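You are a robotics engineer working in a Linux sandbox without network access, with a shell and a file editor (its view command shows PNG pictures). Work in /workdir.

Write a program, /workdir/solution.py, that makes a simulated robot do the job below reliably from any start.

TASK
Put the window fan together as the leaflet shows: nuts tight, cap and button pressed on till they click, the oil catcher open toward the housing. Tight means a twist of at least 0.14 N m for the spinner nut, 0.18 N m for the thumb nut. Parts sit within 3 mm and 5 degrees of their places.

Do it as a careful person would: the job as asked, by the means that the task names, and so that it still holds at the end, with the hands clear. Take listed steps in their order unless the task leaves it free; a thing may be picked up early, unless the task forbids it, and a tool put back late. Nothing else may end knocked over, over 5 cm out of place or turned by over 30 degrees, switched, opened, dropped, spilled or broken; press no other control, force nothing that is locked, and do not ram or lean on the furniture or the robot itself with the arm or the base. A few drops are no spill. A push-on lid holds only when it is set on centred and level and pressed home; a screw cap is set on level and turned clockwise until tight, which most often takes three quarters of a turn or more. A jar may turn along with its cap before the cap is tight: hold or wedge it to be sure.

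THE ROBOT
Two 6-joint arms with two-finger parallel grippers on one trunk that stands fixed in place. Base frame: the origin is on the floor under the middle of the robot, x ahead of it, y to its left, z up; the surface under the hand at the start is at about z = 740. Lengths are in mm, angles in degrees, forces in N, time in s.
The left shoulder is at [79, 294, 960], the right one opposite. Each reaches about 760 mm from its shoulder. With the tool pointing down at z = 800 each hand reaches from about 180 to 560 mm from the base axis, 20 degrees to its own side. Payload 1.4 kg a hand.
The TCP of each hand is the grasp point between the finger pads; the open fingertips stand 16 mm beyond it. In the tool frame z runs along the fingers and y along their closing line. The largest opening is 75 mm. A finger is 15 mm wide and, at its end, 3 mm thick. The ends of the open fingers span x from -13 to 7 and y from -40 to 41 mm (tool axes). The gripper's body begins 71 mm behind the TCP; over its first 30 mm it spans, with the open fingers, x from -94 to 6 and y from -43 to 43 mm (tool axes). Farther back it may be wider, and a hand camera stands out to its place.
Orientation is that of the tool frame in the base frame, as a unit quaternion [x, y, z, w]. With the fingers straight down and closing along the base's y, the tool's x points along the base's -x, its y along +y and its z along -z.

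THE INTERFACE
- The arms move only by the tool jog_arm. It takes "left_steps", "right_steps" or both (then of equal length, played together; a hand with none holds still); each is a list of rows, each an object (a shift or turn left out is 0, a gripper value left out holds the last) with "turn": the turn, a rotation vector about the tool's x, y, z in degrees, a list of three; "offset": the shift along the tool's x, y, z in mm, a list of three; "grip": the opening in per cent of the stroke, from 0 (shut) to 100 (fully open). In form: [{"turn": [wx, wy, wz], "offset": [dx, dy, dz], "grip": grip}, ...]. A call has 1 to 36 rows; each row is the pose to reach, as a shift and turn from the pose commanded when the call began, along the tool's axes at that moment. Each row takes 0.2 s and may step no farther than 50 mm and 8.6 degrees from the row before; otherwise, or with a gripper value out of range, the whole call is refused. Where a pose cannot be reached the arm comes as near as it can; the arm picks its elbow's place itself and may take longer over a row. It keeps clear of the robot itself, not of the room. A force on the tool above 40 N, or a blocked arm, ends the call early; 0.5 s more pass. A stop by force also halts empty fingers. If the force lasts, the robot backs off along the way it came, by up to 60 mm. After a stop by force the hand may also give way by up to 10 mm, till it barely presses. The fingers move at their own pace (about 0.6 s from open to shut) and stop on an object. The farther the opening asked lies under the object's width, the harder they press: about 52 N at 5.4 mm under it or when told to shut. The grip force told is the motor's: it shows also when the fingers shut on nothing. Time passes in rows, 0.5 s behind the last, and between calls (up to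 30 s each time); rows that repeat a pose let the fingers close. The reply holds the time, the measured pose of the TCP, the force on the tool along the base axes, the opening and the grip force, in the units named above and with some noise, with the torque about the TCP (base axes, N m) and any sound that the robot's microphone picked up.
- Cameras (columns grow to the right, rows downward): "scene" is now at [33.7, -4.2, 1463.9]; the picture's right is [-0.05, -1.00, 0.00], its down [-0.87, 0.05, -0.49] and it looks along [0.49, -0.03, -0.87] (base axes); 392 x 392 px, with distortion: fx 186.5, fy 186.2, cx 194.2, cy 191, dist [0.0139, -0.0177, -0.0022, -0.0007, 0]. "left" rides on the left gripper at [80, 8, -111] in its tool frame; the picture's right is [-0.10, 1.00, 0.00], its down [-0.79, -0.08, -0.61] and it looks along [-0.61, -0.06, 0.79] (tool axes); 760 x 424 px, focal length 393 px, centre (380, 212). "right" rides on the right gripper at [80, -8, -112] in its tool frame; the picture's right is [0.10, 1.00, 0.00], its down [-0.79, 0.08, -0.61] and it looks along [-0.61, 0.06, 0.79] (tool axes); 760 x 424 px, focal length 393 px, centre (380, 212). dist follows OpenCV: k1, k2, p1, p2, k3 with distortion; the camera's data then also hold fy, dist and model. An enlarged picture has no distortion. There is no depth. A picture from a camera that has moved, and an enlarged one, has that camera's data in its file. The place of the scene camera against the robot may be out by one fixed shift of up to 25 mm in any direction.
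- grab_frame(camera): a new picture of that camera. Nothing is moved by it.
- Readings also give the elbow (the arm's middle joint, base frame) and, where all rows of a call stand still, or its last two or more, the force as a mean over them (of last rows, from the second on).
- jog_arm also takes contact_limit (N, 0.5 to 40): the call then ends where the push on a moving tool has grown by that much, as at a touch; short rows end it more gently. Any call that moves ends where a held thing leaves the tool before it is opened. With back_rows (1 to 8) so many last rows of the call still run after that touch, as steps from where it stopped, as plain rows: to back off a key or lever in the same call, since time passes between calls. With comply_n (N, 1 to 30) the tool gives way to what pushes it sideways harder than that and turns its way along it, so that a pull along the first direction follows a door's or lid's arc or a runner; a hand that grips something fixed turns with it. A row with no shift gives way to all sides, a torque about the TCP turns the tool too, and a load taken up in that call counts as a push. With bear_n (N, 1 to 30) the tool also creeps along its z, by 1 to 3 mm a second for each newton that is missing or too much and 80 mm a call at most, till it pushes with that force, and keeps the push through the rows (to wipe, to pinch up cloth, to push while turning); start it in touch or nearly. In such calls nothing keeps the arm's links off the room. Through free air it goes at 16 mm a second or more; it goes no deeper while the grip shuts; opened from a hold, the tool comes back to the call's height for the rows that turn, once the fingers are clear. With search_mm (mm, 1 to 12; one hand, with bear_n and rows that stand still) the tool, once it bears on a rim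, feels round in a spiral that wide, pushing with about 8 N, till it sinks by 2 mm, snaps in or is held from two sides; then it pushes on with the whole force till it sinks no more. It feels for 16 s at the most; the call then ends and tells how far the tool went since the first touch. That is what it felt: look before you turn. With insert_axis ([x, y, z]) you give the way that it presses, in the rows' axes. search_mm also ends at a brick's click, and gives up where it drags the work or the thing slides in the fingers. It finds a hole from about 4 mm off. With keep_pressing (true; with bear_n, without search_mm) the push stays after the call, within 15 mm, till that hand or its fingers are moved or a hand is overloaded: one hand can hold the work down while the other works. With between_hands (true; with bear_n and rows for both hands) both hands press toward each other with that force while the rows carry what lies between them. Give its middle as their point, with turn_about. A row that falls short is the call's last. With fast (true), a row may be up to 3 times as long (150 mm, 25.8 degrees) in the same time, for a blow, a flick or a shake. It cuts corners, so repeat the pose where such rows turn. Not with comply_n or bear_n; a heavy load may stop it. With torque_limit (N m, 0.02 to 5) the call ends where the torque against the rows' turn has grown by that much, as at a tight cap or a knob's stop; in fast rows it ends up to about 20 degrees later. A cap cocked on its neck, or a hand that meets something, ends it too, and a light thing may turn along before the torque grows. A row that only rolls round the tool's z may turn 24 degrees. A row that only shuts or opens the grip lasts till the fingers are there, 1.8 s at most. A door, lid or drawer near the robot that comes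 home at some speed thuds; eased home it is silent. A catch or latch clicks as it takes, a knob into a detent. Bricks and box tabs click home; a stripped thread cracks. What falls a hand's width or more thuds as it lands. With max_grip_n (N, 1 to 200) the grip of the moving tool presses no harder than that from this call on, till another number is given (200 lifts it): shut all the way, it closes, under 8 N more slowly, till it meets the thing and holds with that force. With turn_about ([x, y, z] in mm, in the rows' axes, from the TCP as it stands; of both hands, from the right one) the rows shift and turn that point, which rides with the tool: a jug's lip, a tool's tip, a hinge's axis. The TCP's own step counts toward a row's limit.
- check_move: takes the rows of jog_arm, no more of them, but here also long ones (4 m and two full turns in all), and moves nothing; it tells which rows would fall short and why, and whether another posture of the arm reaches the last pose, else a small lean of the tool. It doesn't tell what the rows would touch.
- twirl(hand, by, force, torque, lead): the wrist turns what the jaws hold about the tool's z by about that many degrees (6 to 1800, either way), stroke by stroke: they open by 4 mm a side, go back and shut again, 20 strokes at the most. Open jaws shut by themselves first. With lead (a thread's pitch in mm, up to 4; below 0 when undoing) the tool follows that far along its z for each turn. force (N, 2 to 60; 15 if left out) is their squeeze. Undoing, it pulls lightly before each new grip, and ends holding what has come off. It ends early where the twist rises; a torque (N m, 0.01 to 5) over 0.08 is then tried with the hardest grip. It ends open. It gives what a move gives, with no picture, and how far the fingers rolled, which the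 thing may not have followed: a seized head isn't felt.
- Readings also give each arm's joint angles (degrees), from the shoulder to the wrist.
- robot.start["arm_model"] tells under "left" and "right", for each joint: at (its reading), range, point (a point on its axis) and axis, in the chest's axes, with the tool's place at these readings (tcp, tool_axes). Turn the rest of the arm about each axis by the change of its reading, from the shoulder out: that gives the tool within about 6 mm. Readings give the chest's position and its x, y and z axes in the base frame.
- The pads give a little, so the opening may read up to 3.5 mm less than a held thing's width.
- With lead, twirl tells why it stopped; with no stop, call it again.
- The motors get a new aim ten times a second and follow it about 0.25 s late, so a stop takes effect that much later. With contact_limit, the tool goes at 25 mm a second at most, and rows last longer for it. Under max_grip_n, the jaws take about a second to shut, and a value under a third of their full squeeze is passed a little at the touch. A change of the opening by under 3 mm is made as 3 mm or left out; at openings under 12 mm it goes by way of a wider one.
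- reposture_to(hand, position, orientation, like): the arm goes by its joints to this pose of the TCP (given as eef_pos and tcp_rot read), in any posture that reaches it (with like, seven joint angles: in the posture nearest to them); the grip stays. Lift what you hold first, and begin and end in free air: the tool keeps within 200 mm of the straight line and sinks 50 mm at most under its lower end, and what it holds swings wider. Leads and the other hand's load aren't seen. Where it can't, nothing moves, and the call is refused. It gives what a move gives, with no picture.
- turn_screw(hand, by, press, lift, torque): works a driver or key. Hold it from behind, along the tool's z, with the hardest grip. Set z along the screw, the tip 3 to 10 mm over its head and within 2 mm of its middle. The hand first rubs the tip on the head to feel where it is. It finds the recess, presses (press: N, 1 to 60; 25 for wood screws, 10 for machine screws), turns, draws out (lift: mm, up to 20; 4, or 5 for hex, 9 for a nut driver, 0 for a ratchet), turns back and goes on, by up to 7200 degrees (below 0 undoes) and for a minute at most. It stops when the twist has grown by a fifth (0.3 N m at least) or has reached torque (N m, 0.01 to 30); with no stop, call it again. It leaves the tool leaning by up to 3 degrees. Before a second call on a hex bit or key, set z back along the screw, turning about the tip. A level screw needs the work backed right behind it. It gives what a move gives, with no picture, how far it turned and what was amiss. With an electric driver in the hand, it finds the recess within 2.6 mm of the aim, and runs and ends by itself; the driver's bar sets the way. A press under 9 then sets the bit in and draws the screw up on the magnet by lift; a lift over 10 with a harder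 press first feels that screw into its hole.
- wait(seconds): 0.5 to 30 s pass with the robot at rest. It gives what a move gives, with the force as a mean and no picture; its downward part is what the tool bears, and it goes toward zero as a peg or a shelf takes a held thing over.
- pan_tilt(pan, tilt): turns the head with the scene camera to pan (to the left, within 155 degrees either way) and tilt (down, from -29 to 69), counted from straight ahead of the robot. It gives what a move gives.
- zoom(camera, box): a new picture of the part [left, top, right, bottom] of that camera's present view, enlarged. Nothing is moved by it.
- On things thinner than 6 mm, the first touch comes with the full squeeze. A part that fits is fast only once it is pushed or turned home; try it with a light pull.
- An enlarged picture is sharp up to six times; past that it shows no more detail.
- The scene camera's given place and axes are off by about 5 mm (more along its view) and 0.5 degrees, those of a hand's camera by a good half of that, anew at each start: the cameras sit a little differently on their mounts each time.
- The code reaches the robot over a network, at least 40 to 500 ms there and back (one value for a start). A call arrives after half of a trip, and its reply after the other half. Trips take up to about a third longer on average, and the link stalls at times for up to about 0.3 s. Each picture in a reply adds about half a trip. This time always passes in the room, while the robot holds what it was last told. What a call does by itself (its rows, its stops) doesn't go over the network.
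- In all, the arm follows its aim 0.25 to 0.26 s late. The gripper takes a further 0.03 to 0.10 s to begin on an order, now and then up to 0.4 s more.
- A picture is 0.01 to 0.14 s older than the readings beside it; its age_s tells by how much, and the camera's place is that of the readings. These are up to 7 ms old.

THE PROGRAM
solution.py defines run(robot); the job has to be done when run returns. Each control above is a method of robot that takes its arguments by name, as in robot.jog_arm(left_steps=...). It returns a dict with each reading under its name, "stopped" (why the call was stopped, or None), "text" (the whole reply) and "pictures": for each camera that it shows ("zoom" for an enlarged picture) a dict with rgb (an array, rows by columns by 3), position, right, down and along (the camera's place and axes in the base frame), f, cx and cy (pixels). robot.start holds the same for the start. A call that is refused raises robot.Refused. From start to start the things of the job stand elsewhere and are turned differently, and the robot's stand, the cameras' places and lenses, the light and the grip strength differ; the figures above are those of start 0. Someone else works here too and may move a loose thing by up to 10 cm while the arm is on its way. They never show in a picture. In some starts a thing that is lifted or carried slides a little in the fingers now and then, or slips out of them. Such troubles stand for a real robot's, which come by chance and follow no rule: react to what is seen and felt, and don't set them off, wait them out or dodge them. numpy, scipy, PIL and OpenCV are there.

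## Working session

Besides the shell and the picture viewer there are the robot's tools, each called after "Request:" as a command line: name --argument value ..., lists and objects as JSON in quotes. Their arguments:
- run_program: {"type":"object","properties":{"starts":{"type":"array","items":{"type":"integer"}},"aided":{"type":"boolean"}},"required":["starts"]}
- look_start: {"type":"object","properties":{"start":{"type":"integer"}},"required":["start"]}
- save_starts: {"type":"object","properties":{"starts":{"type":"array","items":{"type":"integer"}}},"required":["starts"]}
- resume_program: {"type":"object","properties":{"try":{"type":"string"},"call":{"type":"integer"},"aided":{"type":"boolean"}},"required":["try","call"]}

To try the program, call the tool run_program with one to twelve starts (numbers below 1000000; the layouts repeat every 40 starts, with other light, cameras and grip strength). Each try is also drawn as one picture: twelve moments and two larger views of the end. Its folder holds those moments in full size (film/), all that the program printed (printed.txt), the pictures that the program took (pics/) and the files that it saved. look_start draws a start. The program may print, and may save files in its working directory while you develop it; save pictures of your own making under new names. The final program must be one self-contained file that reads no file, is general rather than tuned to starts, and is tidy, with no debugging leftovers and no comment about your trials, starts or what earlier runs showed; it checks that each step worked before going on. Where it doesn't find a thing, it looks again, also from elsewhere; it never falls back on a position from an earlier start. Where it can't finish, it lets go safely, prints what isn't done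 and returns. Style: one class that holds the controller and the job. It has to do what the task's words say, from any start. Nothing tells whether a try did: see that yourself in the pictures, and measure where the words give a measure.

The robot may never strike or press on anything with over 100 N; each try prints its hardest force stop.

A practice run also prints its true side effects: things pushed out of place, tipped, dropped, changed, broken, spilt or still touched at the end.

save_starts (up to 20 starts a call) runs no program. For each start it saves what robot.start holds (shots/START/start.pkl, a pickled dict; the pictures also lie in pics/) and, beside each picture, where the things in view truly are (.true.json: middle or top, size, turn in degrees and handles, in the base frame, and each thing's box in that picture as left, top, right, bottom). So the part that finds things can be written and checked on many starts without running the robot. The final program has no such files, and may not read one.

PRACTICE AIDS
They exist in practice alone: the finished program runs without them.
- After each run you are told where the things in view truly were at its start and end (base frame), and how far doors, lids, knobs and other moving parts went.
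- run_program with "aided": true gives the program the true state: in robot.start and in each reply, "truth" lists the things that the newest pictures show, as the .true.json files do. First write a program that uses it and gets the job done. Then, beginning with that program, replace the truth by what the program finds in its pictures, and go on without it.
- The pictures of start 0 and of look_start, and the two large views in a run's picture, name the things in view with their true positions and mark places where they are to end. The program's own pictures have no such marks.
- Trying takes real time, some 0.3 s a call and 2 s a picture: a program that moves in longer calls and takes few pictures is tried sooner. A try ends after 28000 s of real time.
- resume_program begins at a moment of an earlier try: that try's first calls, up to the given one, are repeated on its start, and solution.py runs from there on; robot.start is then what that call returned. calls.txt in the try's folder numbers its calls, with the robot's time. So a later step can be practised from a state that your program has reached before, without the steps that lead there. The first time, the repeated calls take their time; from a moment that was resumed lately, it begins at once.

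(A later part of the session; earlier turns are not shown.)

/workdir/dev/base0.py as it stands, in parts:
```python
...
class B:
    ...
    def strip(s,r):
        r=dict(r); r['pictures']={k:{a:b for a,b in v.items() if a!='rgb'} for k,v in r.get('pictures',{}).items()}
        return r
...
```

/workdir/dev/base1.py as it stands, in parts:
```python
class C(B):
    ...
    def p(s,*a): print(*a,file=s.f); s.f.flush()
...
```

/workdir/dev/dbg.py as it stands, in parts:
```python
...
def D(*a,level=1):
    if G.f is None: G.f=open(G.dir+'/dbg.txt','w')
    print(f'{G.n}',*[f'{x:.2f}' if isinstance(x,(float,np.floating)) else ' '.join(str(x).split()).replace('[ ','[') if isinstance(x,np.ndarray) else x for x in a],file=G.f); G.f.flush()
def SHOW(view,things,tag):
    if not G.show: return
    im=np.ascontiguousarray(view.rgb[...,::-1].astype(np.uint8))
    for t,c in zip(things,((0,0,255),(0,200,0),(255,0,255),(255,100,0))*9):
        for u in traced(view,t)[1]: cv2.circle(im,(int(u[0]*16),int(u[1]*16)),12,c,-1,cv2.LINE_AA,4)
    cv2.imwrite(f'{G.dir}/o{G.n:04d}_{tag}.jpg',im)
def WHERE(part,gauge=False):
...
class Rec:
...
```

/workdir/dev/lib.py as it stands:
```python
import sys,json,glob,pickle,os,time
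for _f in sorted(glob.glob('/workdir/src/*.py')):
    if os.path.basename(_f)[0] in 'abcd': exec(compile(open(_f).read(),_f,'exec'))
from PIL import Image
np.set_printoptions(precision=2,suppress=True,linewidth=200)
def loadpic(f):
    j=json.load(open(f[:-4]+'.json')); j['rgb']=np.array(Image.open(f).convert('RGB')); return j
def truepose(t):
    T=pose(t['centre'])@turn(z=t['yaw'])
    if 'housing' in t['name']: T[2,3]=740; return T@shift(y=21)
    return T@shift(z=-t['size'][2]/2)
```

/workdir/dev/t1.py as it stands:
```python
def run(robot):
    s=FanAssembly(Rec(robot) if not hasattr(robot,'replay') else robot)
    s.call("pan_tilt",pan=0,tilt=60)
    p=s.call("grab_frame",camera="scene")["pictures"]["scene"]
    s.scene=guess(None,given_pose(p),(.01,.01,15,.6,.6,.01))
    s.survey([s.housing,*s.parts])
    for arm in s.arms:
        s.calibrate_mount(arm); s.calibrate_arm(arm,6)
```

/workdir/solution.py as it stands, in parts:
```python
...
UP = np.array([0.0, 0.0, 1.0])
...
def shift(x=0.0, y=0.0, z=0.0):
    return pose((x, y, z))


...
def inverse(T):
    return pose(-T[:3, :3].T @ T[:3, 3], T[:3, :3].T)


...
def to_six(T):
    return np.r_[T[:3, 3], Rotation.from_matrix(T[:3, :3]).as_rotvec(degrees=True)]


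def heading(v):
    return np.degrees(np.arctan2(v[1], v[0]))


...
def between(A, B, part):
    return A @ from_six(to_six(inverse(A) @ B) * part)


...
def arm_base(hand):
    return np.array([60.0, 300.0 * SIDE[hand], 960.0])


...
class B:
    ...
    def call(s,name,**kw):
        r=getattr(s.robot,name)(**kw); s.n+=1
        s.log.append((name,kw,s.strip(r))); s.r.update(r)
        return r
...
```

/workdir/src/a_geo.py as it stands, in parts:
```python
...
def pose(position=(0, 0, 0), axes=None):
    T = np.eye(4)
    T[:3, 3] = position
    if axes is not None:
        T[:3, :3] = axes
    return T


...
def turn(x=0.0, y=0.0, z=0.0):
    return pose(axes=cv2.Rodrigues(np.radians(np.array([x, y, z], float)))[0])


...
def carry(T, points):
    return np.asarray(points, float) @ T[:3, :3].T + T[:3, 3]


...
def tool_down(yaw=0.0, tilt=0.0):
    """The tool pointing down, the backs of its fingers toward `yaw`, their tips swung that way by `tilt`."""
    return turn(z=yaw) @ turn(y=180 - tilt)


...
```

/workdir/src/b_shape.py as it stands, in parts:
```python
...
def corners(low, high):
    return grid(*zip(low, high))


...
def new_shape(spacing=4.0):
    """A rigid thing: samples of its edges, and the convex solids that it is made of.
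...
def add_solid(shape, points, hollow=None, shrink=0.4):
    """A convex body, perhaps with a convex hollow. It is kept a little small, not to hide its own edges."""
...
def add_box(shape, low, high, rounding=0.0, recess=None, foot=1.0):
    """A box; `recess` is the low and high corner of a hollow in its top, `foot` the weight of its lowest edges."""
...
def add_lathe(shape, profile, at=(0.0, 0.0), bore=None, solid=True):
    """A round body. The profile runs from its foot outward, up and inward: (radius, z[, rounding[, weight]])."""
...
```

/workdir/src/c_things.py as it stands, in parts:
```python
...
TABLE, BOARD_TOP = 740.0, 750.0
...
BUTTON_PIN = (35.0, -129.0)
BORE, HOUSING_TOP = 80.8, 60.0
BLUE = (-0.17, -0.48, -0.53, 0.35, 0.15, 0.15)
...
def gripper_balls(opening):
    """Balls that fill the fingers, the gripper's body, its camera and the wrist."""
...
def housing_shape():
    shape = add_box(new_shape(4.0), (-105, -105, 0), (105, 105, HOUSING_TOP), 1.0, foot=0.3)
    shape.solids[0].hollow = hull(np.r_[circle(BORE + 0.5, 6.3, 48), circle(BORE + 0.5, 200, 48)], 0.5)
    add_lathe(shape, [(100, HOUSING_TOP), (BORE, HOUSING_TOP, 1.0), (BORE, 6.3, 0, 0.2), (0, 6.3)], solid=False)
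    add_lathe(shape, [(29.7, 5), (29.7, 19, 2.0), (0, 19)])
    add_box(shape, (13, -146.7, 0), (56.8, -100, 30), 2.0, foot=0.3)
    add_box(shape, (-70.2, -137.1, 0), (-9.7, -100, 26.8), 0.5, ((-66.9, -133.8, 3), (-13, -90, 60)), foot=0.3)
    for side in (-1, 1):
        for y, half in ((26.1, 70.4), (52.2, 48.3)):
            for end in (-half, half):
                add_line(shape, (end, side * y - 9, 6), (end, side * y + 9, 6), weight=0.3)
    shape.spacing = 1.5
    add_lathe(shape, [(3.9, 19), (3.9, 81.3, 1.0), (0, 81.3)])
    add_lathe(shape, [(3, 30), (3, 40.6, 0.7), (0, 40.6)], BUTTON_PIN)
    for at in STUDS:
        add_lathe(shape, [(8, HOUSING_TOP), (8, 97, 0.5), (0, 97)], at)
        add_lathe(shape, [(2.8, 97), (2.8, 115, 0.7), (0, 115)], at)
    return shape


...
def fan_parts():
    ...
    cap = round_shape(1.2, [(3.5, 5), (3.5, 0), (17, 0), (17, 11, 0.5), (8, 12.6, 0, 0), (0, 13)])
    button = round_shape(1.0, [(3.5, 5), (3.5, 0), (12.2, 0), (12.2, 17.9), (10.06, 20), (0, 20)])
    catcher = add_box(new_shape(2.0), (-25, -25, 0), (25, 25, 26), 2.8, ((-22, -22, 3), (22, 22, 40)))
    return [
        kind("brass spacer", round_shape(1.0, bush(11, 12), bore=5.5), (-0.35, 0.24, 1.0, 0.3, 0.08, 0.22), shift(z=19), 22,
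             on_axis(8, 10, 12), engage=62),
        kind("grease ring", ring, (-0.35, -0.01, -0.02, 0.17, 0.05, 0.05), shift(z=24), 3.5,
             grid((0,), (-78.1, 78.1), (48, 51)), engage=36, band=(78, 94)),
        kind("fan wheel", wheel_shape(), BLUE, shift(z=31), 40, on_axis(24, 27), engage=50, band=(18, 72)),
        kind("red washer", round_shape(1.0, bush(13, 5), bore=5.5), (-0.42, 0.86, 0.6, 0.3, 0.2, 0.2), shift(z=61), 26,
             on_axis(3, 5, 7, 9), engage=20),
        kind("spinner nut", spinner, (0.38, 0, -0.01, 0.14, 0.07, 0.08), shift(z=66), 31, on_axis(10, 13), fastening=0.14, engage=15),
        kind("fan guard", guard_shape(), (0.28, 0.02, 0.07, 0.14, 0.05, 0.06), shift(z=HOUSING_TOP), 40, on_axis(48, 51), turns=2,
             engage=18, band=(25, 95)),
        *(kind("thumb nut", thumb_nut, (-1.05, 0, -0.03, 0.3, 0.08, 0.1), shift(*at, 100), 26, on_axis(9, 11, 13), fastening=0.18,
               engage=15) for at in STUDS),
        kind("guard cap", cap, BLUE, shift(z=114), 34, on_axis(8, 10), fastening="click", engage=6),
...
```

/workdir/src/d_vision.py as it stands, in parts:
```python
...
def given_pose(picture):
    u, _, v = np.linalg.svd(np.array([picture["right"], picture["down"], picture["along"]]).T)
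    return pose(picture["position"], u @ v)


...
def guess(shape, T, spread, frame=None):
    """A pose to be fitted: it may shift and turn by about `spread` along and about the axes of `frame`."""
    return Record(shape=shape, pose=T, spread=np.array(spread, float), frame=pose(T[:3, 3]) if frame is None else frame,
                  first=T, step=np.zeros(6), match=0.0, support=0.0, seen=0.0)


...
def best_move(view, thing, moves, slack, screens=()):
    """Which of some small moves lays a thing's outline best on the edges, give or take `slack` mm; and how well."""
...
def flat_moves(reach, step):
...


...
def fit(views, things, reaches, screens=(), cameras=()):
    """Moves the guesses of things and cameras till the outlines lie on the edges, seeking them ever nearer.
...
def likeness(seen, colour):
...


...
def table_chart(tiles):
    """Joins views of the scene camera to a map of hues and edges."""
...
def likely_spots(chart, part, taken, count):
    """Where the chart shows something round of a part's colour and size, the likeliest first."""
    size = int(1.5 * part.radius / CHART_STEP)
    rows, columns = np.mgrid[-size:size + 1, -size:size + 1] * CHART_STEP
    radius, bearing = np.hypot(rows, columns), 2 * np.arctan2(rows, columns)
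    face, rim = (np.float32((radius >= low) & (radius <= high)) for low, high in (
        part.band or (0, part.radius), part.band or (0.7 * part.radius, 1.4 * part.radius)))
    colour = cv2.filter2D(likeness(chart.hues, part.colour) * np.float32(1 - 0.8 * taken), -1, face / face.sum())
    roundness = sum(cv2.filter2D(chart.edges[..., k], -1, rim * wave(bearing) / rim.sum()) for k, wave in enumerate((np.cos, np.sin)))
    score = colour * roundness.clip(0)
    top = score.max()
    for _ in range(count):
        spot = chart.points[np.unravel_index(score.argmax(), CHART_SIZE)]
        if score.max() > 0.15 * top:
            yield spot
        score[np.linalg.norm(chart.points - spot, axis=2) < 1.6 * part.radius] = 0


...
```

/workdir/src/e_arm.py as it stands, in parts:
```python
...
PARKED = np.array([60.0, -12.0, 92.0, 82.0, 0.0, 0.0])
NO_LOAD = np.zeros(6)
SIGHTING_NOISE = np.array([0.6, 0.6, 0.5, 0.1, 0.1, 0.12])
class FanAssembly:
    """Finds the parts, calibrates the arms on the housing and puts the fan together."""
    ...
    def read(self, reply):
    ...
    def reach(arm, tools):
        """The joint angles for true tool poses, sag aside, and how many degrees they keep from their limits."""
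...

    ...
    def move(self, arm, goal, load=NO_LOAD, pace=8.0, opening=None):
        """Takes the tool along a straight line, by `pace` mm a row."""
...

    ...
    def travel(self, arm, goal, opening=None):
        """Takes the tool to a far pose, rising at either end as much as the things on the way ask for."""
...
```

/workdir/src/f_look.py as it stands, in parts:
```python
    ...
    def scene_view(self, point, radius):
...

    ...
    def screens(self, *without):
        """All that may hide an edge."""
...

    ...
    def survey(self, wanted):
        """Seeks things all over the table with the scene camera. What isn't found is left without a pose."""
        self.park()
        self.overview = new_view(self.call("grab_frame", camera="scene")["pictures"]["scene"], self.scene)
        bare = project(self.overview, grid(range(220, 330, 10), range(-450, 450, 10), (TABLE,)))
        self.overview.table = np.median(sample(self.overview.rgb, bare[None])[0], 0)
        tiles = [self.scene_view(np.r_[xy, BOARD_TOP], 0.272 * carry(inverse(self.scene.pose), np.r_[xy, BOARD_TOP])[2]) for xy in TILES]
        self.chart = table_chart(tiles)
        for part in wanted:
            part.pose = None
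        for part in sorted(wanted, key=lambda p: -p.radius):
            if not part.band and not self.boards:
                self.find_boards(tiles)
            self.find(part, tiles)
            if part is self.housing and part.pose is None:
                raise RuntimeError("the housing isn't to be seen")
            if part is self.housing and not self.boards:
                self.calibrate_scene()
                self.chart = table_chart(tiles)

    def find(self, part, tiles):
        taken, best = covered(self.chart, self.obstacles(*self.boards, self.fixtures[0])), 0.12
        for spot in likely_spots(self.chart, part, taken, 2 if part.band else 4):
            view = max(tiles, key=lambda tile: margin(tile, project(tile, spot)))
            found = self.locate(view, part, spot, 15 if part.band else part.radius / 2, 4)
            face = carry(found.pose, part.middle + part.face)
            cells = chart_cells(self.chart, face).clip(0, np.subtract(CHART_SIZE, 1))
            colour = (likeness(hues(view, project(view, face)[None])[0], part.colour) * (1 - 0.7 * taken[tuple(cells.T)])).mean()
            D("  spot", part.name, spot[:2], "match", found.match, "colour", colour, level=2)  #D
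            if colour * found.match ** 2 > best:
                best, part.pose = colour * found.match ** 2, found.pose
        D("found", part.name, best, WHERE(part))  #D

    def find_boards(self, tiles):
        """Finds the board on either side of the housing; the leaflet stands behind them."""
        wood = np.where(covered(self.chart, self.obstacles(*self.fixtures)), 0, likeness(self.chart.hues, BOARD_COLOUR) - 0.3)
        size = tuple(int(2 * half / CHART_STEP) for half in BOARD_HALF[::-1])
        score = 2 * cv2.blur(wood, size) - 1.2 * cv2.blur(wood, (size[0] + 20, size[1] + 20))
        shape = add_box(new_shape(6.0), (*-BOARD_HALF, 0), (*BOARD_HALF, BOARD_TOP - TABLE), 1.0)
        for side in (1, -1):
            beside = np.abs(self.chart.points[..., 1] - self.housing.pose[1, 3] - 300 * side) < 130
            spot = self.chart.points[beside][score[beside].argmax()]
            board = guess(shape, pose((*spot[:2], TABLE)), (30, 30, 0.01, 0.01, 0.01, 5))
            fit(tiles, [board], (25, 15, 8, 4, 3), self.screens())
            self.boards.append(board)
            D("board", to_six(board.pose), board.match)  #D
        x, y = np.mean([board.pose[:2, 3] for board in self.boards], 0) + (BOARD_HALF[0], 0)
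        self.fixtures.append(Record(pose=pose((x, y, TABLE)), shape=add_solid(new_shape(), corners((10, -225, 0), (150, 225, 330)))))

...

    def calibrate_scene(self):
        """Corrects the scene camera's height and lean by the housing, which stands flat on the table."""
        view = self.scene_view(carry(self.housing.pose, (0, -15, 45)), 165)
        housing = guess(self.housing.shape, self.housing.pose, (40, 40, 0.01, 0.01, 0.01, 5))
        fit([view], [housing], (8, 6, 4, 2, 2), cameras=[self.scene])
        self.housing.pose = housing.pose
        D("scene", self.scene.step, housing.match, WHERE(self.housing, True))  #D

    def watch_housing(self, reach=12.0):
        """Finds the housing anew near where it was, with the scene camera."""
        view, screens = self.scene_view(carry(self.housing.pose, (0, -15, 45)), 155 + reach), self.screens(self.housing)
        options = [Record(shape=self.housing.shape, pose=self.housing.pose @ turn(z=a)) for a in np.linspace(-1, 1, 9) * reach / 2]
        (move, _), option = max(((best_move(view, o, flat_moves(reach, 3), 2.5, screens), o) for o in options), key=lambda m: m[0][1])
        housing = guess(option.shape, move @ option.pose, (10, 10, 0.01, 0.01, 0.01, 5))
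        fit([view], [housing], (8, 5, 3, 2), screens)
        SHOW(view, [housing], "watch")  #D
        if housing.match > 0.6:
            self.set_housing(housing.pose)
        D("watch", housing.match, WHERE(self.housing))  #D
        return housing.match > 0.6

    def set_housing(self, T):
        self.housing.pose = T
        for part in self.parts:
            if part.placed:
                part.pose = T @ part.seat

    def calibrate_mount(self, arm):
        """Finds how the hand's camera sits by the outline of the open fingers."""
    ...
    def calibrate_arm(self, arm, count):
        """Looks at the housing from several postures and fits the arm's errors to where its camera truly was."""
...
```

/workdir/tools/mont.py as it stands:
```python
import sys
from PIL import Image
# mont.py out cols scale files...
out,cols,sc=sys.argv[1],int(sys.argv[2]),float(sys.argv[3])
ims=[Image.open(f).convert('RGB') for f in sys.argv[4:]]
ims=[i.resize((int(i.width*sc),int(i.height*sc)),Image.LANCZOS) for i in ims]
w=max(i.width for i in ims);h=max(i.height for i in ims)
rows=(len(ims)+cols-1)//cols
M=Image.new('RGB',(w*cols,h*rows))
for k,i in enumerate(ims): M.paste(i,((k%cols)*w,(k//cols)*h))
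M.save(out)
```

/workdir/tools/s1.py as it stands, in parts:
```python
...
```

```bash
cd /workdir; python - <<'E'
s=open('src/f_look.py').read()
a=s.index('        for part in sorted(wanted, key'); b=s.index('    def find(self')
s=s[:a]+'''        if not self.boards:
            self.find(self.housing, tiles)
            if self.housing.pose is None:
                raise RuntimeError("the housing isn't to be seen")
            self.calibrate_scene(tiles)
        for part in sorted(wanted, key=lambda p: -p.radius):
            self.find(part, tiles)

'''+s[b:]
a=s.index('    def calibrate_scene'); b=s.index('    def watch_housing')
s=s[:a]+'''    def calibrate_scene(self, tiles):
        """Corrects the scene camera's height and lean by the housing and the boards, which lie flat on the table."""
        view = self.scene_view(carry(self.housing.pose, (0, -15, 45)), 165)
        housing = guess(self.housing.shape, self.housing.pose, (40, 40, 0.01, 0.01, 0.01, 5))
        fit([view], [housing], (8, 6, 4, 2), cameras=[self.scene])
        self.find_boards(tiles)
        fit([view, *tiles], [housing, *self.boards], (4, 3, 2), cameras=[self.scene])
        self.housing.pose, self.chart = housing.pose, table_chart(tiles)
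        D("scene", self.scene.step, housing.match, WHERE(self.housing, True))  #D

'''+s[b:]
s=s.replace('''            board = guess(shape, pose((*spot[:2], TABLE)), (30, 30, 0.01, 0.01, 0.01, 5))
            fit(tiles, [board], (25, 15, 8, 4, 3), self.screens())''','''            board = guess(shape, pose((*spot[:2], TABLE)), (30, 30, 0.01, 0.01, 0.01, 5))
            fit(tiles, [board], (30, 20, 12, 6, 4), self.screens())''')
open('src/f_look.py','w').write(s)
s=open('src/d_vision.py').read()
s=s.replace('score = colour * roundness.clip(0)','score = colour * (1.0 if part.name == "fan wheel" else roundness.clip(0))')
open('src/d_vision.py','w').write(s)
s=open('src/c_things.py').read()
s=s.replace('band=(18, 72)','band=(8, 68)')
open('src/c_things.py','w').write(s)
E
export OMP_NUM_THREADS=1; (python tools/s1.py 0 1 2 5 7 8 > tmp/1.txt 2>&1 & python tools/s1.py 9 10 13 15 17 19 > tmp/2.txt 2>&1; wait); cat > tools/s2.py <<'E'
import re,sys,numpy as np
prev=[]
for l in sys.stdin:
    if l.startswith('=='): print('\n'+l.strip(),end=' ')
    elif ' spot ' in l: m=re.search(r'match (\S+) colour (\S+)',l); prev.append(float(m[1])**2*float(m[2]))
    elif ' found ' in l:
        m=re.search(r'found (.*?) (\d\.\d+) .*tilt (\d+) dir.*yaw (\S+) \| err \[(.*)\] tilt (\S+) yaw (\S+)',l); prev.sort()
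        if not m: print('!!',l.strip(),prev,end=' ')
        elif m[1]!='housing':
            e=np.array(m[5].split(),float); print(f"{m[1].split()[-1][:4]} {m[2]}/{prev[-2] if len(prev)>1 else 0:.2f}",f"E{e}" if np.linalg.norm(e)>4 else '',f"T{m[3]}/{m[6]}" if abs(float(m[3])-float(m[6]))>4 and 'oil' not in m[1] or 'oil' in m[1] else '',f'Y{(float(m[4])-float(m[7])+90)%180-90:.0f}' if m[1]=='fan guard' else '',end='; ')
        prev=[]
    elif ' board ' in l: print('B',l.split()[-1],end=' ')
    elif 'Error' in l or 'File' in l: print(l)
E
cat tmp/1.txt tmp/2.txt | python tools/s2.py | tr -s ' '
```

```text
== start 0 B 0.84 B 0.36 guar 0.32/0.05 E[-0.7 -1.5 -9.3] Y-1; ring 0.48/0.00 ; whee 0.58/0.00 E[-7.6 -1.3 7. ] ; catc 0.40/0.00 T1/90 ; cap 0.85/0.29 E[-4.3 3.3 -0.7] ; nut 0.57/0.22 E[-7. 3.5 4.9] T9/0 ; nut 0.60/0.54 E[-5. 2.4 -0.2] ; nut 0.54/0.20 E[-5. 2.3 0.2] ; wash 0.68/0.00 ; butt 0.42/0.24 E[-4.5 1.3 -0.2] ; spac 0.64/0.00 ; 
== start 1 B 0.66 B 0.62 guar 0.29/0.05 E[ 1.3 -1.8 -8.6] Y-0; ring 0.51/0.00 E[-2.2 -1.4 -3.7] ; whee 0.55/0.00 ; catc 0.68/0.00 T90/0 ; cap 0.95/0.00 ; nut 0.51/0.26 ; nut 0.61/0.47 ; nut 0.47/0.20 T34/90 ; wash 0.73/0.00 E[ 1.4 -0.1 -7.6] ; butt 0.43/0.43 ; spac 0.56/0.00 ; 
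== start 2 B 0.54 B 0.79 guar 0.25/0.05 E[-5.9 3. -1.1] Y0; ring 0.43/0.01 ; whee 0.50/0.02 ; catc 0.61/0.00 T91/0 ; cap 0.79/0.28 T34/27 ; nut 0.73/0.20 E[-4.3 1.2 -0.7] ; nut 0.64/0.53 ; nut 0.53/0.21 E[-4.9 0.2 -1.4] T26/47 ; wash 0.75/0.00 E[-4.6 0. 0.4] ; butt 0.51/0.22 ; spac 0.51/0.00 ; 
== start 5 B 0.59 B 0.61 guar 0.39/0.02 E[ 1.2 -0.7 -9.9] Y-1; ring 0.54/0.00 ; whee 0.55/0.00 ; catc 0.72/0.00 T89/0 ; cap 0.92/0.00 ; nut 0.61/0.22 ; nut 0.73/0.67 ; nut 0.66/0.19 E[ 1.9 -1.1 -10. ] ; wash 0.73/0.00 E[ 4.4 1.7 -7.5] ; butt 0.48/0.21 ; spac 0.57/0.00 ; 
== start 7 B 0.80 B 0.66 guar 0.23/0.02 E[ 1.5 -3.8 -10. ] Y0; ring 0.48/0.00 ; whee 0.56/0.00 E[-4.7 1.4 0.6] ; catc 0.82/0.00 T91/0 ; cap 0.88/0.27 ; nut 0.42/0.21 E[-4.1 0.7 -0.9] ; nut 0.66/0.52 E[-4.6 0.9 -0. ] ; nut 0.51/0.21 E[-7.9 -0.9 -2.3] T32/90 ; wash 0.70/0.00 E[ 1.8 0.3 -7.6] ; butt 0.54/0.12 E[-4.2 0.9 -0.1] ; spac 0.66/0.00 ; 
== start 8 B 0.72 B 0.84 guar 0.32/0.02 E[-7. 0.5 -0.7] Y-2; ring 0.52/0.00 E[-4.1 -0.5 -2.2] ; whee 0.56/0.00 E[-5.8 1.7 6.4] ; catc 0.73/0.26 T91/0 ; cap 0.90/0.26 E[-4.8 0.1 -0.6] ; nut 0.37/0.13 E[-8. 2.1 4.9] T12/0 ; nut 0.65/0.58 ; nut 0.58/0.20 E[-5. 1.4 2.6] ; wash 0.64/0.00 E[ 1.7 1.3 -7.4] ; butt 0.45/0.24 E[-4.3 0.2 -0.1] ; spac 0.50/0.00 ; 
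== start 9 B 0.66 B 0.67 guar 0.34/0.05 E[ 2.1 -3.9 -9. ] Y0; ring 0.43/0.00 E[-6.2 -3.3 -1.2] ; whee 0.51/0.00 ; catc 0.37/0.00 T0/90 ; cap 0.84/0.00 ; nut 0.50/0.22 E[-8.1 4.9 5.5] T23/0 ; nut 0.54/0.52 E[-8.3 7.6 10.2] ; nut 0.52/0.17 ; wash 0.64/0.00 E[ 0.6 -0.6 -7.6] ; butt 0.42/0.08 ; spac 0.52/0.00 ; 
== start 10 B 0.65 B 0.41 guar 0.32/0.03 E[ 0.6 1.6 -9. ] Y1; ring 0.47/0.02 ; whee 0.59/0.00 E[-7.9 1.1 7.3] ; catc 0.74/0.00 T89/0 ; cap 0.67/0.29 E[-2.7 6.2 -1.6] ; nut 0.26/0.21 E[-7.7 9. 5.4] T23/0 ; nut 0.67/0.58 ; nut 0.58/0.21 ; wash 0.70/0.00 ; butt 0.51/0.08 E[-1.7 4.3 -0.1] ; spac 0.44/0.00 ; 
== start 13 B 0.63 B 0.71 guar 0.36/0.03 E[-5.3 5.2 0.7] Y0; ring 0.50/0.00 E[-4.2 -0.7 -2.5] ; whee 0.54/0.00 E[-3.1 -3.1 -0.1] ; catc 0.47/0.00 E[-11.4 -7.8 10.4] T0/90 ; cap 0.95/0.12 E[ 4. -5. -10.2] ; nut 0.49/0.22 E[-7.6 7.4 5.4] T24/0 ; nut 0.48/0.47 ; nut 0.47/0.20 ; wash 0.74/0.00 E[ 1.7 0.9 -7.5] ; butt 0.43/0.44 ; spac 0.53/0.00 E[ 1.3 2.2 -10.1] ; 
== start 15 B 0.66 B 0.76 guar 0.35/0.03 E[-4.8 0.5 -0.6] Y-1; ring 0.46/0.00 E[-6.2 -1.3 -0.4] ; whee 0.59/0.00 ; catc 0.58/0.00 E[-4.2 -0.6 0.2] T89/0 ; cap 0.97/0.00 ; nut 0.41/0.18 E[-6.9 5.1 5.6] T23/0 ; nut 0.69/0.63 ; nut 0.63/0.20 ; wash 0.65/0.00 E[ 1.4 0.8 -7.6] ; butt 0.33/0.12 T101/90 ; spac 0.69/0.00 ; 
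== start 17 B 0.83 B 0.65 guar 0.26/0.03 E[ 3. -3.7 -10.2] Y0; ring 0.49/0.01 E[-0.7 -0. -6.7] ; whee 0.58/0.00 E[-4.9 -1.5 0.6] ; catc 0.82/0.36 E[-1.3 2.3 -6. ] T95/15 ; cap 0.95/0.00 ; nut 0.60/0.23 E[-4.9 2. 4.9] T7/0 ; nut 0.72/0.52 ; nut 0.52/0.25 ; wash 0.64/0.00 E[ 1.7 0.5 -7.6] ; butt 0.46/0.07 T0/89 ; spac 0.59/0.00 ; 
== start 19 B 0.71 B 0.76 guar 0.33/0.00 E[214.8 251.5 -12.5] Y1; ring 0.45/0.00 E[-367.8 -306.1 -7.9] ; whee 0.59/0.00 E[-1.139e+02 -3.607e+02 -3.000e-01] ; catc 0.41/0.00 E[-193.5 -534.2 -10.2] T88/0 ; cap 0.79/0.19 E[ 4.058e+02 -8.770e+01 -4.000e-01] ; nut 0.60/0.14 E[ 5.535e+02 1.328e+02 -4.000e-01] ; nut 0.60/0.57 E[542.5 269.2 -0. ] ; nut 0.57/0.19 E[ 4.958e+02 1.796e+02 -1.000e-01] ; wash 0.57/0.23 E[-270.5 -113.2 -7.5] ; butt 0.42/0.39 E[ 4.726e+02 6.000e-01 -3.000e-01] ; spac 0.55/0.00 E[-6.10e+01 -6.65e+02 -5.00e-01] ; 
```

```bash
cd /workdir; python - <<'E'
s=open('src/f_look.py').read()
s=s.replace('''        housing = guess(self.housing.shape, self.housing.pose, (40, 40, 0.01, 0.01, 0.01, 5))
        fit([view], [housing], (8, 6, 4, 2), cameras=[self.scene])
''','''        housing = guess(self.housing.shape, self.housing.pose, ON_TABLE)
        fit([view], [housing], (8, 6, 4, 2), cameras=[self.scene])
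        options = [guess(housing.shape, housing.pose @ turn(z=a), ON_TABLE) for a in range(0, 360, 90)]
        for option in options:
            fit([view], [option], (3, 2))
        housing = max(options, key=lambda g: g.support)
        self.housing.pose = housing.pose
''').replace('(30, 30, 0.01, 0.01, 0.01, 5)','ON_TABLE').replace('(10, 10, 0.01, 0.01, 0.01, 5)','ON_TABLE')
s=s.replace('''        D("scene", self''','''        for k, tile in enumerate(tiles): SHOW(tile, [housing, *self.boards], f"tile{k}")  #D
        D("scene", [b.match for b in self.boards], self''')
open('src/f_look.py','w').write(s)
s=open('src/e_arm.py').read()
s=s.replace('NO_LOAD = ','ON_TABLE = (30, 30, 0.01, 0.01, 0.01, 5)\nNO_LOAD = ',1)
open('src/e_arm.py','w').write(s)
s=open('src/c_things.py').read()
s=s.replace('''    shape.spacing = 1.5
    add_lathe(shape, [(3.9''','''    add_solid(shape, corners((-90, -90, -FEET), (90, 90, 0)))
    shape.spacing = 1.5
    add_lathe(shape, [(3.9''').replace('BORE, HOUSING_TOP = 80.8, 60.0','BORE, HOUSING_TOP, FEET = 80.8, 60.0, 4.5')
open('src/c_things.py','w').write(s)
E
sed -i 's/s.survey(\[s.housing,\*s.parts\])/s.survey(s.parts)/' dev/t1.py tools/s1.py
export OMP_NUM_THREADS=1; python tools/s1.py 0 | grep -v spot | cut -c1-170; python tools/mont.py tmp/a.png 3 1.5 tmp/o0000_tile1.jpg tmp/o0000_tile4.jpg tmp/o0000_tile6.jpg
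```

```text
== start 0
0 found housing 0.32 [548.8 -35.8 804. ] tilt 0 dir 162 yaw -85.2 | err [-18.2 -0.8 5. ] tilt 0 yaw -84.0
0 board [564.63 232.52 740. -0. 0. 0.26] 0.75
0 board [554.05 -317.47 740. -0. -0. 10.19] 0.34
0 scene [np.float64(0.8758216607310327), np.float64(0.31869324303175867)] [-0. -0. 15.81 -0.16 -0.67 -0. ] 0.86 [570.3 -37.1 804. ] tilt 0 dir -149 yaw -85.0 | err [0. 0.
0 found fan guard 0.36 [ 586.2 -366.8 777.7] tilt 2 dir -48 yaw 93.9 | err [-3.3 0.5 -2.3] tilt 0 yaw 95.0
0 found grease ring 0.49 [689.4 303.9 779. ] tilt 1 dir -123 yaw -0.0 | err [2.2 1. 3. ] tilt 0 yaw -109.0
0 found fan wheel 0.56 [477.9 180.5 772.1] tilt 2 dir -87 yaw -1.1 | err [-4.2 0.8 7.1] tilt 0 yaw -90.0
0 found oil catcher 0.39 [361.9 358.5 753.1] tilt 1 dir -176 yaw 86.3 | err [2.2 2.8 0.1] tilt 90 yaw -93.0
0 found guard cap 0.86 [ 339.8 -344.9 745.4] tilt 0 dir -65 yaw -0.0 | err [-2.9 2.2 -0.6] tilt 0 yaw 89.0
0 found spinner nut 0.56 [ 360.6 -187.6 758. ] tilt 9 dir 157 yaw 150.2 | err [-5.4 2.7 5. ] tilt 0 yaw 22.0
0 found thumb nut 0.59 [ 412. -295.5 757.9] tilt 0 dir -95 yaw -0.0 | err [-3.1 1.3 -0.1] tilt 0 yaw 109.0
0 found thumb nut 0.54 [ 388.3 -239.2 752.3] tilt 44 dir 180 yaw 180.0 | err [-3.2 1.4 0.3] tilt 46 yaw -101.0
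0 found red washer 0.68 [684.1 133.2 757.6] tilt 6 dir 153 yaw 179.5 | err [ 5.4 1.3 -2.4] tilt 0 yaw -90.0
0 found speed button 0.42 [ 493. -198. 759.9] tilt 0 dir -70 yaw -0.0 | err [-1.9 0.4 -0.1] tilt 0 yaw 70.0
0 found brass spacer 0.64 [269. 259. 745.8] tilt 0 dir -171 yaw 0.0 | err [ 0.2 2.6 -0.2] tilt 0 yaw -143.0
time 10.040905475616455
```

View /workdir/tmp/a.png

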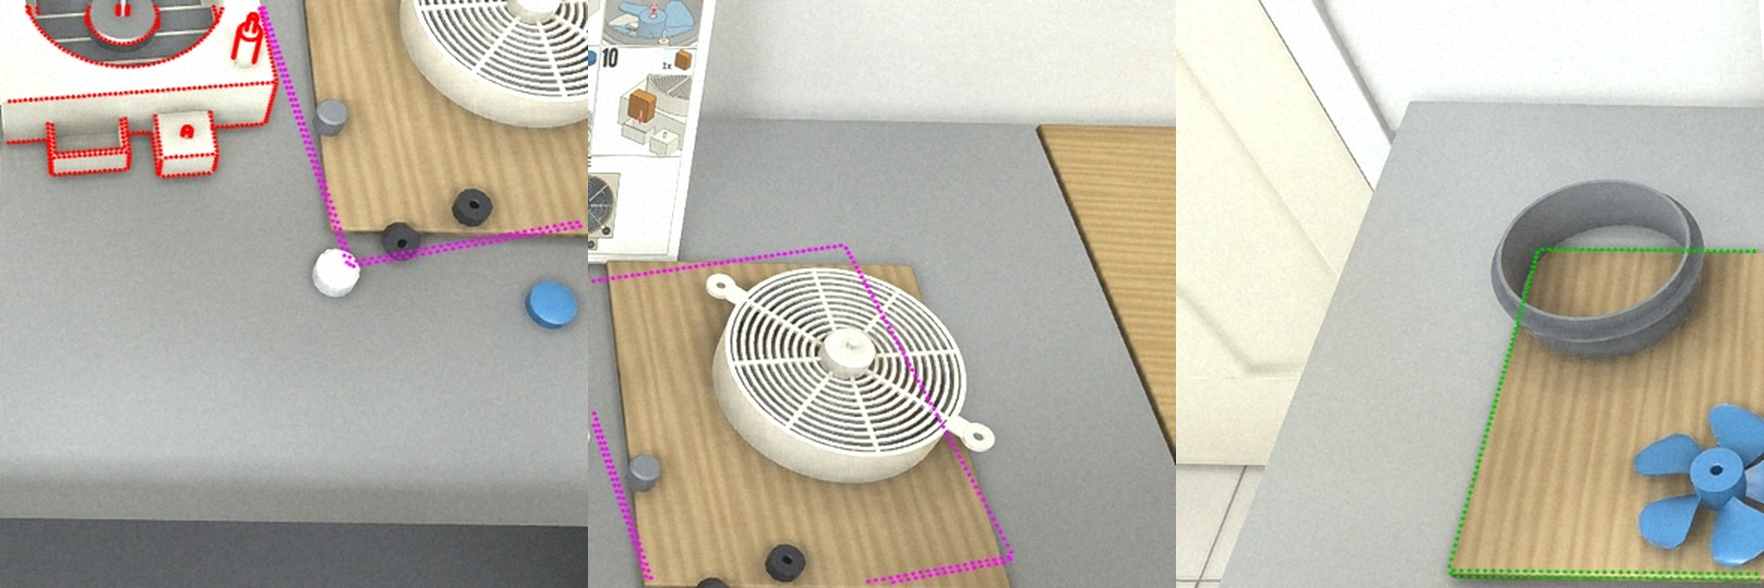

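```bash
cd /workdir; python - <<'E'
s=open('src/f_look.py').read()
a=s.index('    def find_boards'); b=s.index('    def set_housing')
s=s[:a]+'''    def seek_flat(self, thing, radius, reach):
        """Finds something that lies flat on the table within `reach` of where it is thought to be; gives view and guess."""
        view, screens = self.scene_view(carry(thing.pose, thing.middle), radius + reach), self.screens(thing)
        options = [Record(shape=thing.shape, pose=thing.pose @ turn(z=a)) for a in np.arange(-reach, reach + 1, 5) * 0.3]
        (move, _), option = max(((best_move(view, o, flat_moves(reach, 3), 2.5, screens), o) for o in options), key=lambda m: m[0][1])
        found = guess(thing.shape, move @ option.pose, ON_TABLE)
        fit([view], [found], (7, 5, 3, 2), screens)
        SHOW(view, [found], "flat")  #D
        return view, found

    def board_spots(self):
        """About where the board on either side of the housing lies."""
        wood = likeness(self.chart.hues, BOARD_COLOUR)
        size = tuple(int(2 * half / CHART_STEP) for half in BOARD_HALF[::-1])
        score = 2 * cv2.blur(wood, size) - 1.2 * cv2.blur(wood, (size[0] + 20, size[1] + 20))
        for side in (1, -1):
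            beside = np.abs(self.chart.points[..., 1] - self.housing.pose[1, 3] - 300 * side) < 130
            yield shift(*self.chart.points[beside][score[beside].argmax()][:2], TABLE)

    # ------------------------------------------------------------ calibrating

    def calibrate_scene(self):
        """Corrects the scene camera's height and lean by the housing and the boards, which lie flat on the table."""
        view, housing = self.seek_flat(self.housing, 160, 10)
        fit([view], [housing], (6, 4, 2), cameras=[self.scene])
        options = [guess(housing.shape, housing.pose @ turn(z=a), ON_TABLE) for a in range(0, 360, 90)]
        for option in options:
            fit([view], [option], (3, 2))
        housing = max(options, key=lambda g: g.support)
        self.housing.pose = housing.pose
        shape = add_box(new_shape(6.0), (*-BOARD_HALF, 0), (*BOARD_HALF, BOARD_TOP - TABLE), 1.0)
        views, boards = zip(*(self.seek_flat(Record(shape=shape, pose=T, middle=UP), 175, 45) for T in self.board_spots()))
        fit([view, *views], [housing, *boards], (6, 4, 3, 2), cameras=[self.scene])
        self.housing.pose, self.boards = housing.pose, [Record(shape=shape, pose=board.pose, middle=UP) for board in boards]
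        leaflet = add_solid(new_shape(), corners((BOARD_HALF[0] + 10, -225, 0), (BOARD_HALF[0] + 150, 225, 330)))
        self.fixtures.append(Record(shape=leaflet, pose=between(boards[0].pose, boards[1].pose, 0.5)))
        D("scene", np.array([b.match for b in boards]), self.scene.step, housing.match, WHERE(self.housing, True))  #D

    def watch_housing(self, reach=10):
        """Finds the housing anew near where it was."""
        found = self.seek_flat(self.housing, 150, reach)[1]
        if found.match > 0.6:
            self.set_housing(found.pose)
        D("watch", found.match, WHERE(self.housing))  #D
        return found.match > 0.6

'''+s[b:]
s=s.replace('            self.calibrate_scene(tiles)\n','            self.calibrate_scene()\n            self.chart = table_chart(tiles)\n')
open('src/f_look.py','w').write(s)
E
cat > tools/build.sh <<'E'
#!/bin/bash
# build.sh final | build.sh dev/xx.py
cd /workdir
if [ "$1" = final ]; then cat src/*.py | grep -v '#D$' > solution.py; else cat src/*.py dev/dbg.py ${1:-dev/main.py} > solution.py; fi
python -m py_compile solution.py && wc -l solution.py
E
chmod +x tools/build.sh
cat > dev/t1.py <<'E'
def run(robot):
    s=FanAssembly(Rec(robot) if not hasattr(robot,'replay') else robot)
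    s.call("pan_tilt",pan=0,tilt=60)
    p=s.call("grab_frame",camera="scene")["pictures"]["scene"]
    s.scene=guess(None,given_pose(p),(.01,.01,15,.6,.6,.01))
    s.survey(s.parts)
    for arm in s.arms:
        s.calibrate_mount(arm); s.calibrate_arm(arm,7)
    arm=s.arms[1]; rng=np.random.default_rng(0)
    y0=s.housing.pose[1,3]
    def err(T): return np.r_[carry(arm.tool,PAD_POINT)-carry(T,PAD_POINT)]
    for k in range(8):
        T=pose((rng.uniform(250,330),y0+rng.uniform(-80,30),850))@tool_down(rng.uniform(-30,110),rng.uniform(0,20))
        s.travel(arm,shift(z=25)@T); D('SERVO travel',arm.links-arm.planned,err(shift(z=25)@T),arm.lead)
        s.move(arm,shift(z=4)@T,pace=5); D('SERVO hover',arm.links-arm.planned,err(shift(z=4)@T),arm.lead)
        for z in (2,0,-2): s.move(arm,shift(z=z)@T,pace=2); D('SERVO step',arm.links-arm.planned,err(shift(z=z)@T),arm.lead)
    # touch tests
    def touch(tag,T,w):
        b=gripper_balls(w); low=(carry(T,b[:,:3])[:,2]-b[:,3]).min()-T[2,3]; T=shift(z=-low)@T; z0=T[2,3]+low
        if s.reach(arm,T)[1]<3: D('unreach',tag); return
        s.travel(arm,shift(z=35)@T,w); s.move(arm,shift(z=12)@T); o=[]
        for z in np.arange(9,-40,-3):
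            ok=s.move(arm,shift(z=z)@T,pace=2); e=arm.tool[2,3]-T[2,3]; o.append(e)
            if e-z>7 or not ok: break
        D('TOUCH',tag,np.array(o),'model low',(carry(arm.tool,b[:,:3])[:,2]-b[:,3]).min()-z0,'dir',-arm.tool[2,:3],'support',arm.tool[2,3]-z0); s.move(arm,shift(z=35)@T)
    b0=heading(np.r_[300,y0-40,0]-arm_base('right'))
    touch('table',pose((300,y0-40,740))@tool_down(b0,0),10)
    P=carry(s.housing.pose,(50*np.sign(-s.housing.pose[1,0]),-88*np.sign(-s.housing.pose[1,0]),60)); touch('housing',pose(P)@tool_down(heading(P-arm_base('right'))-25,22),10)
    touch('table22',pose((330,y0-40,740))@tool_down(b0-25,22),10)
    for t in (55,70): touch(f'cam{t}',pose((385,y0+20,740))@tool_down(40,t),10)
    for t in (-45,-60): touch(f'back{t}',pose((330,y0-60,740))@tool_down(b0+95,t),10)
    s.travel(arm,pose((260,-120,1000))@tool_down(0,0))
    for z in (1000,930,890,850,800,770):
      for yaw in (0,150):
        out=[]
        for x in range(260,80,-15):
            st=to_six(inverse(arm.aim)@pose((x,-60,z))@tool_down(yaw,0)); r=s.call('check_move',right_steps=[dict(offset=st[:3].tolist(),turn=st[3:].tolist())]); out.append(r['text'])
            if r['text'][:25]!=out[0][:25]: break
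        D('SELF',z,yaw,x,out[-1][:200])
E
tools/build.sh dev/t1.py
```

```text
1140 solution.py
```

Request:
run_program --starts '[1,5]' --aided true

```text
start 1: the program ran to its end; ended at 430 s after 288 calls; force stops 0; side effects: none; picture: runs/009_start1/film.png
truly, at the start (base frame, mm): window fan housing middle [544.0, -95.0, 799.0], turned -90.0 degrees; brass spacer middle [313.0, 276.0, 746.0], turned -175.0 degrees; grease ring middle [678.0, 275.0, 776.0], turned -90.0 degrees; fan wheel middle [428.0, 133.0, 765.0], turned -54.0 degrees; red washer middle [680.0, 89.0, 760.0], turned -89.0 degrees; fan guard middle [633.0, -357.0, 780.0], turned -89.0 degrees; oil catcher middle [484.0, 318.0, 775.0], turned -35.0 degrees; spinner nut middle [408.0, -236.0, 759.0], turned 111.0 degrees; thumb nut middle [482.0, -264.0, 758.0], turned -125.0 degrees; thumb nut middle [398.0, -412.0, 753.0], turned -82.0 degrees; guard cap middle [483.0, -409.0, 756.0], turned -155.0 degrees; speed button middle [374.0, -506.0, 750.0], turned 176.0 degrees; fan guard board middle [578.0, -378.0, 745.0], turned -89.0 degrees
truly, at the end (base frame, mm): window fan housing middle [544.0, -95.0, 799.0], turned -90.0 degrees; brass spacer middle [313.0, 276.0, 746.0], turned -175.0 degrees; grease ring middle [678.0, 275.0, 776.0], turned -90.0 degrees; fan wheel middle [428.0, 133.0, 765.0], turned -54.0 degrees; red washer middle [680.0, 89.0, 760.0], turned -89.0 degrees; fan guard middle [633.0, -357.0, 780.0], turned -89.0 degrees; oil catcher middle [484.0, 318.0, 775.0], turned -35.0 degrees; spinner nut middle [366.0, -197.0, 753.0], turned 105.0 degrees; thumb nut middle [482.0, -264.0, 758.0], turned -125.0 degrees; thumb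 nut middle [398.0, -412.0, 753.0], turned -82.0 degrees; guard cap middle [483.0, -409.0, 756.0], turned -155.0 degrees; speed button middle [374.0, -506.0, 750.0], turned 176.0 degrees

start 5: the program ran to its end; ended at 369 s after 290 calls; force stops 0; side effects: none; picture: runs/009_start5/film.png
truly, at the start (base frame, mm): window fan housing middle [568.0, -130.0, 799.0], turned -91.0 degrees; brass spacer middle [277.0, 51.0, 746.0], turned 39.0 degrees; grease ring middle [694.0, 208.0, 776.0], turned 165.0 degrees; fan wheel middle [444.0, 89.0, 765.0], turned 0.0 degrees; red washer middle [674.0, 35.0, 760.0], turned -90.0 degrees; fan guard middle [619.0, -410.0, 780.0], turned -90.0 degrees; oil catcher middle [414.0, 265.0, 775.0], turned 45.0 degrees; spinner nut middle [481.0, -280.0, 759.0], turned -103.0 degrees; thumb nut middle [353.0, -441.0, 748.0], turned 89.0 degrees; thumb nut middle [514.0, -554.0, 758.0], turned -75.0 degrees; guard cap middle [447.0, -393.0, 756.0], turned -60.0 degrees; speed button middle [359.0, -324.0, 750.0], turned -90.0 degrees; fan guard board middle [564.0, -430.0, 745.0], turned -90.0 degrees; fan wheel board middle [564.0, 140.0, 751.0], turned -90.0 degrees
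truly, at the end (base frame, mm): window fan housing middle [568.0, -130.0, 799.0], turned -91.0 degrees; brass spacer middle [277.0, 51.0, 746.0], turned 39.0 degrees; grease ring middle [694.0, 208.0, 776.0], turned 165.0 degrees; fan wheel middle [444.0, 89.0, 765.0], turned 0.0 degrees; red washer middle [674.0, 35.0, 760.0], turned -90.0 degrees; fan guard middle [619.0, -410.0, 780.0], turned -90.0 degrees; oil catcher middle [414.0, 265.0, 775.0], turned 45.0 degrees; spinner nut middle [481.0, -280.0, 759.0], turned -103.0 degrees; thumb nut middle [353.0, -441.0, 748.0], turned 89.0 degrees; thumb nut middle [514.0, -554.0, 758.0], turned -75.0 degrees; guard cap middle [447.0, -393.0, 756.0], turned -60.0 degrees; speed button middle [359.0, -324.0, 750.0], turned -90.0 degrees
```

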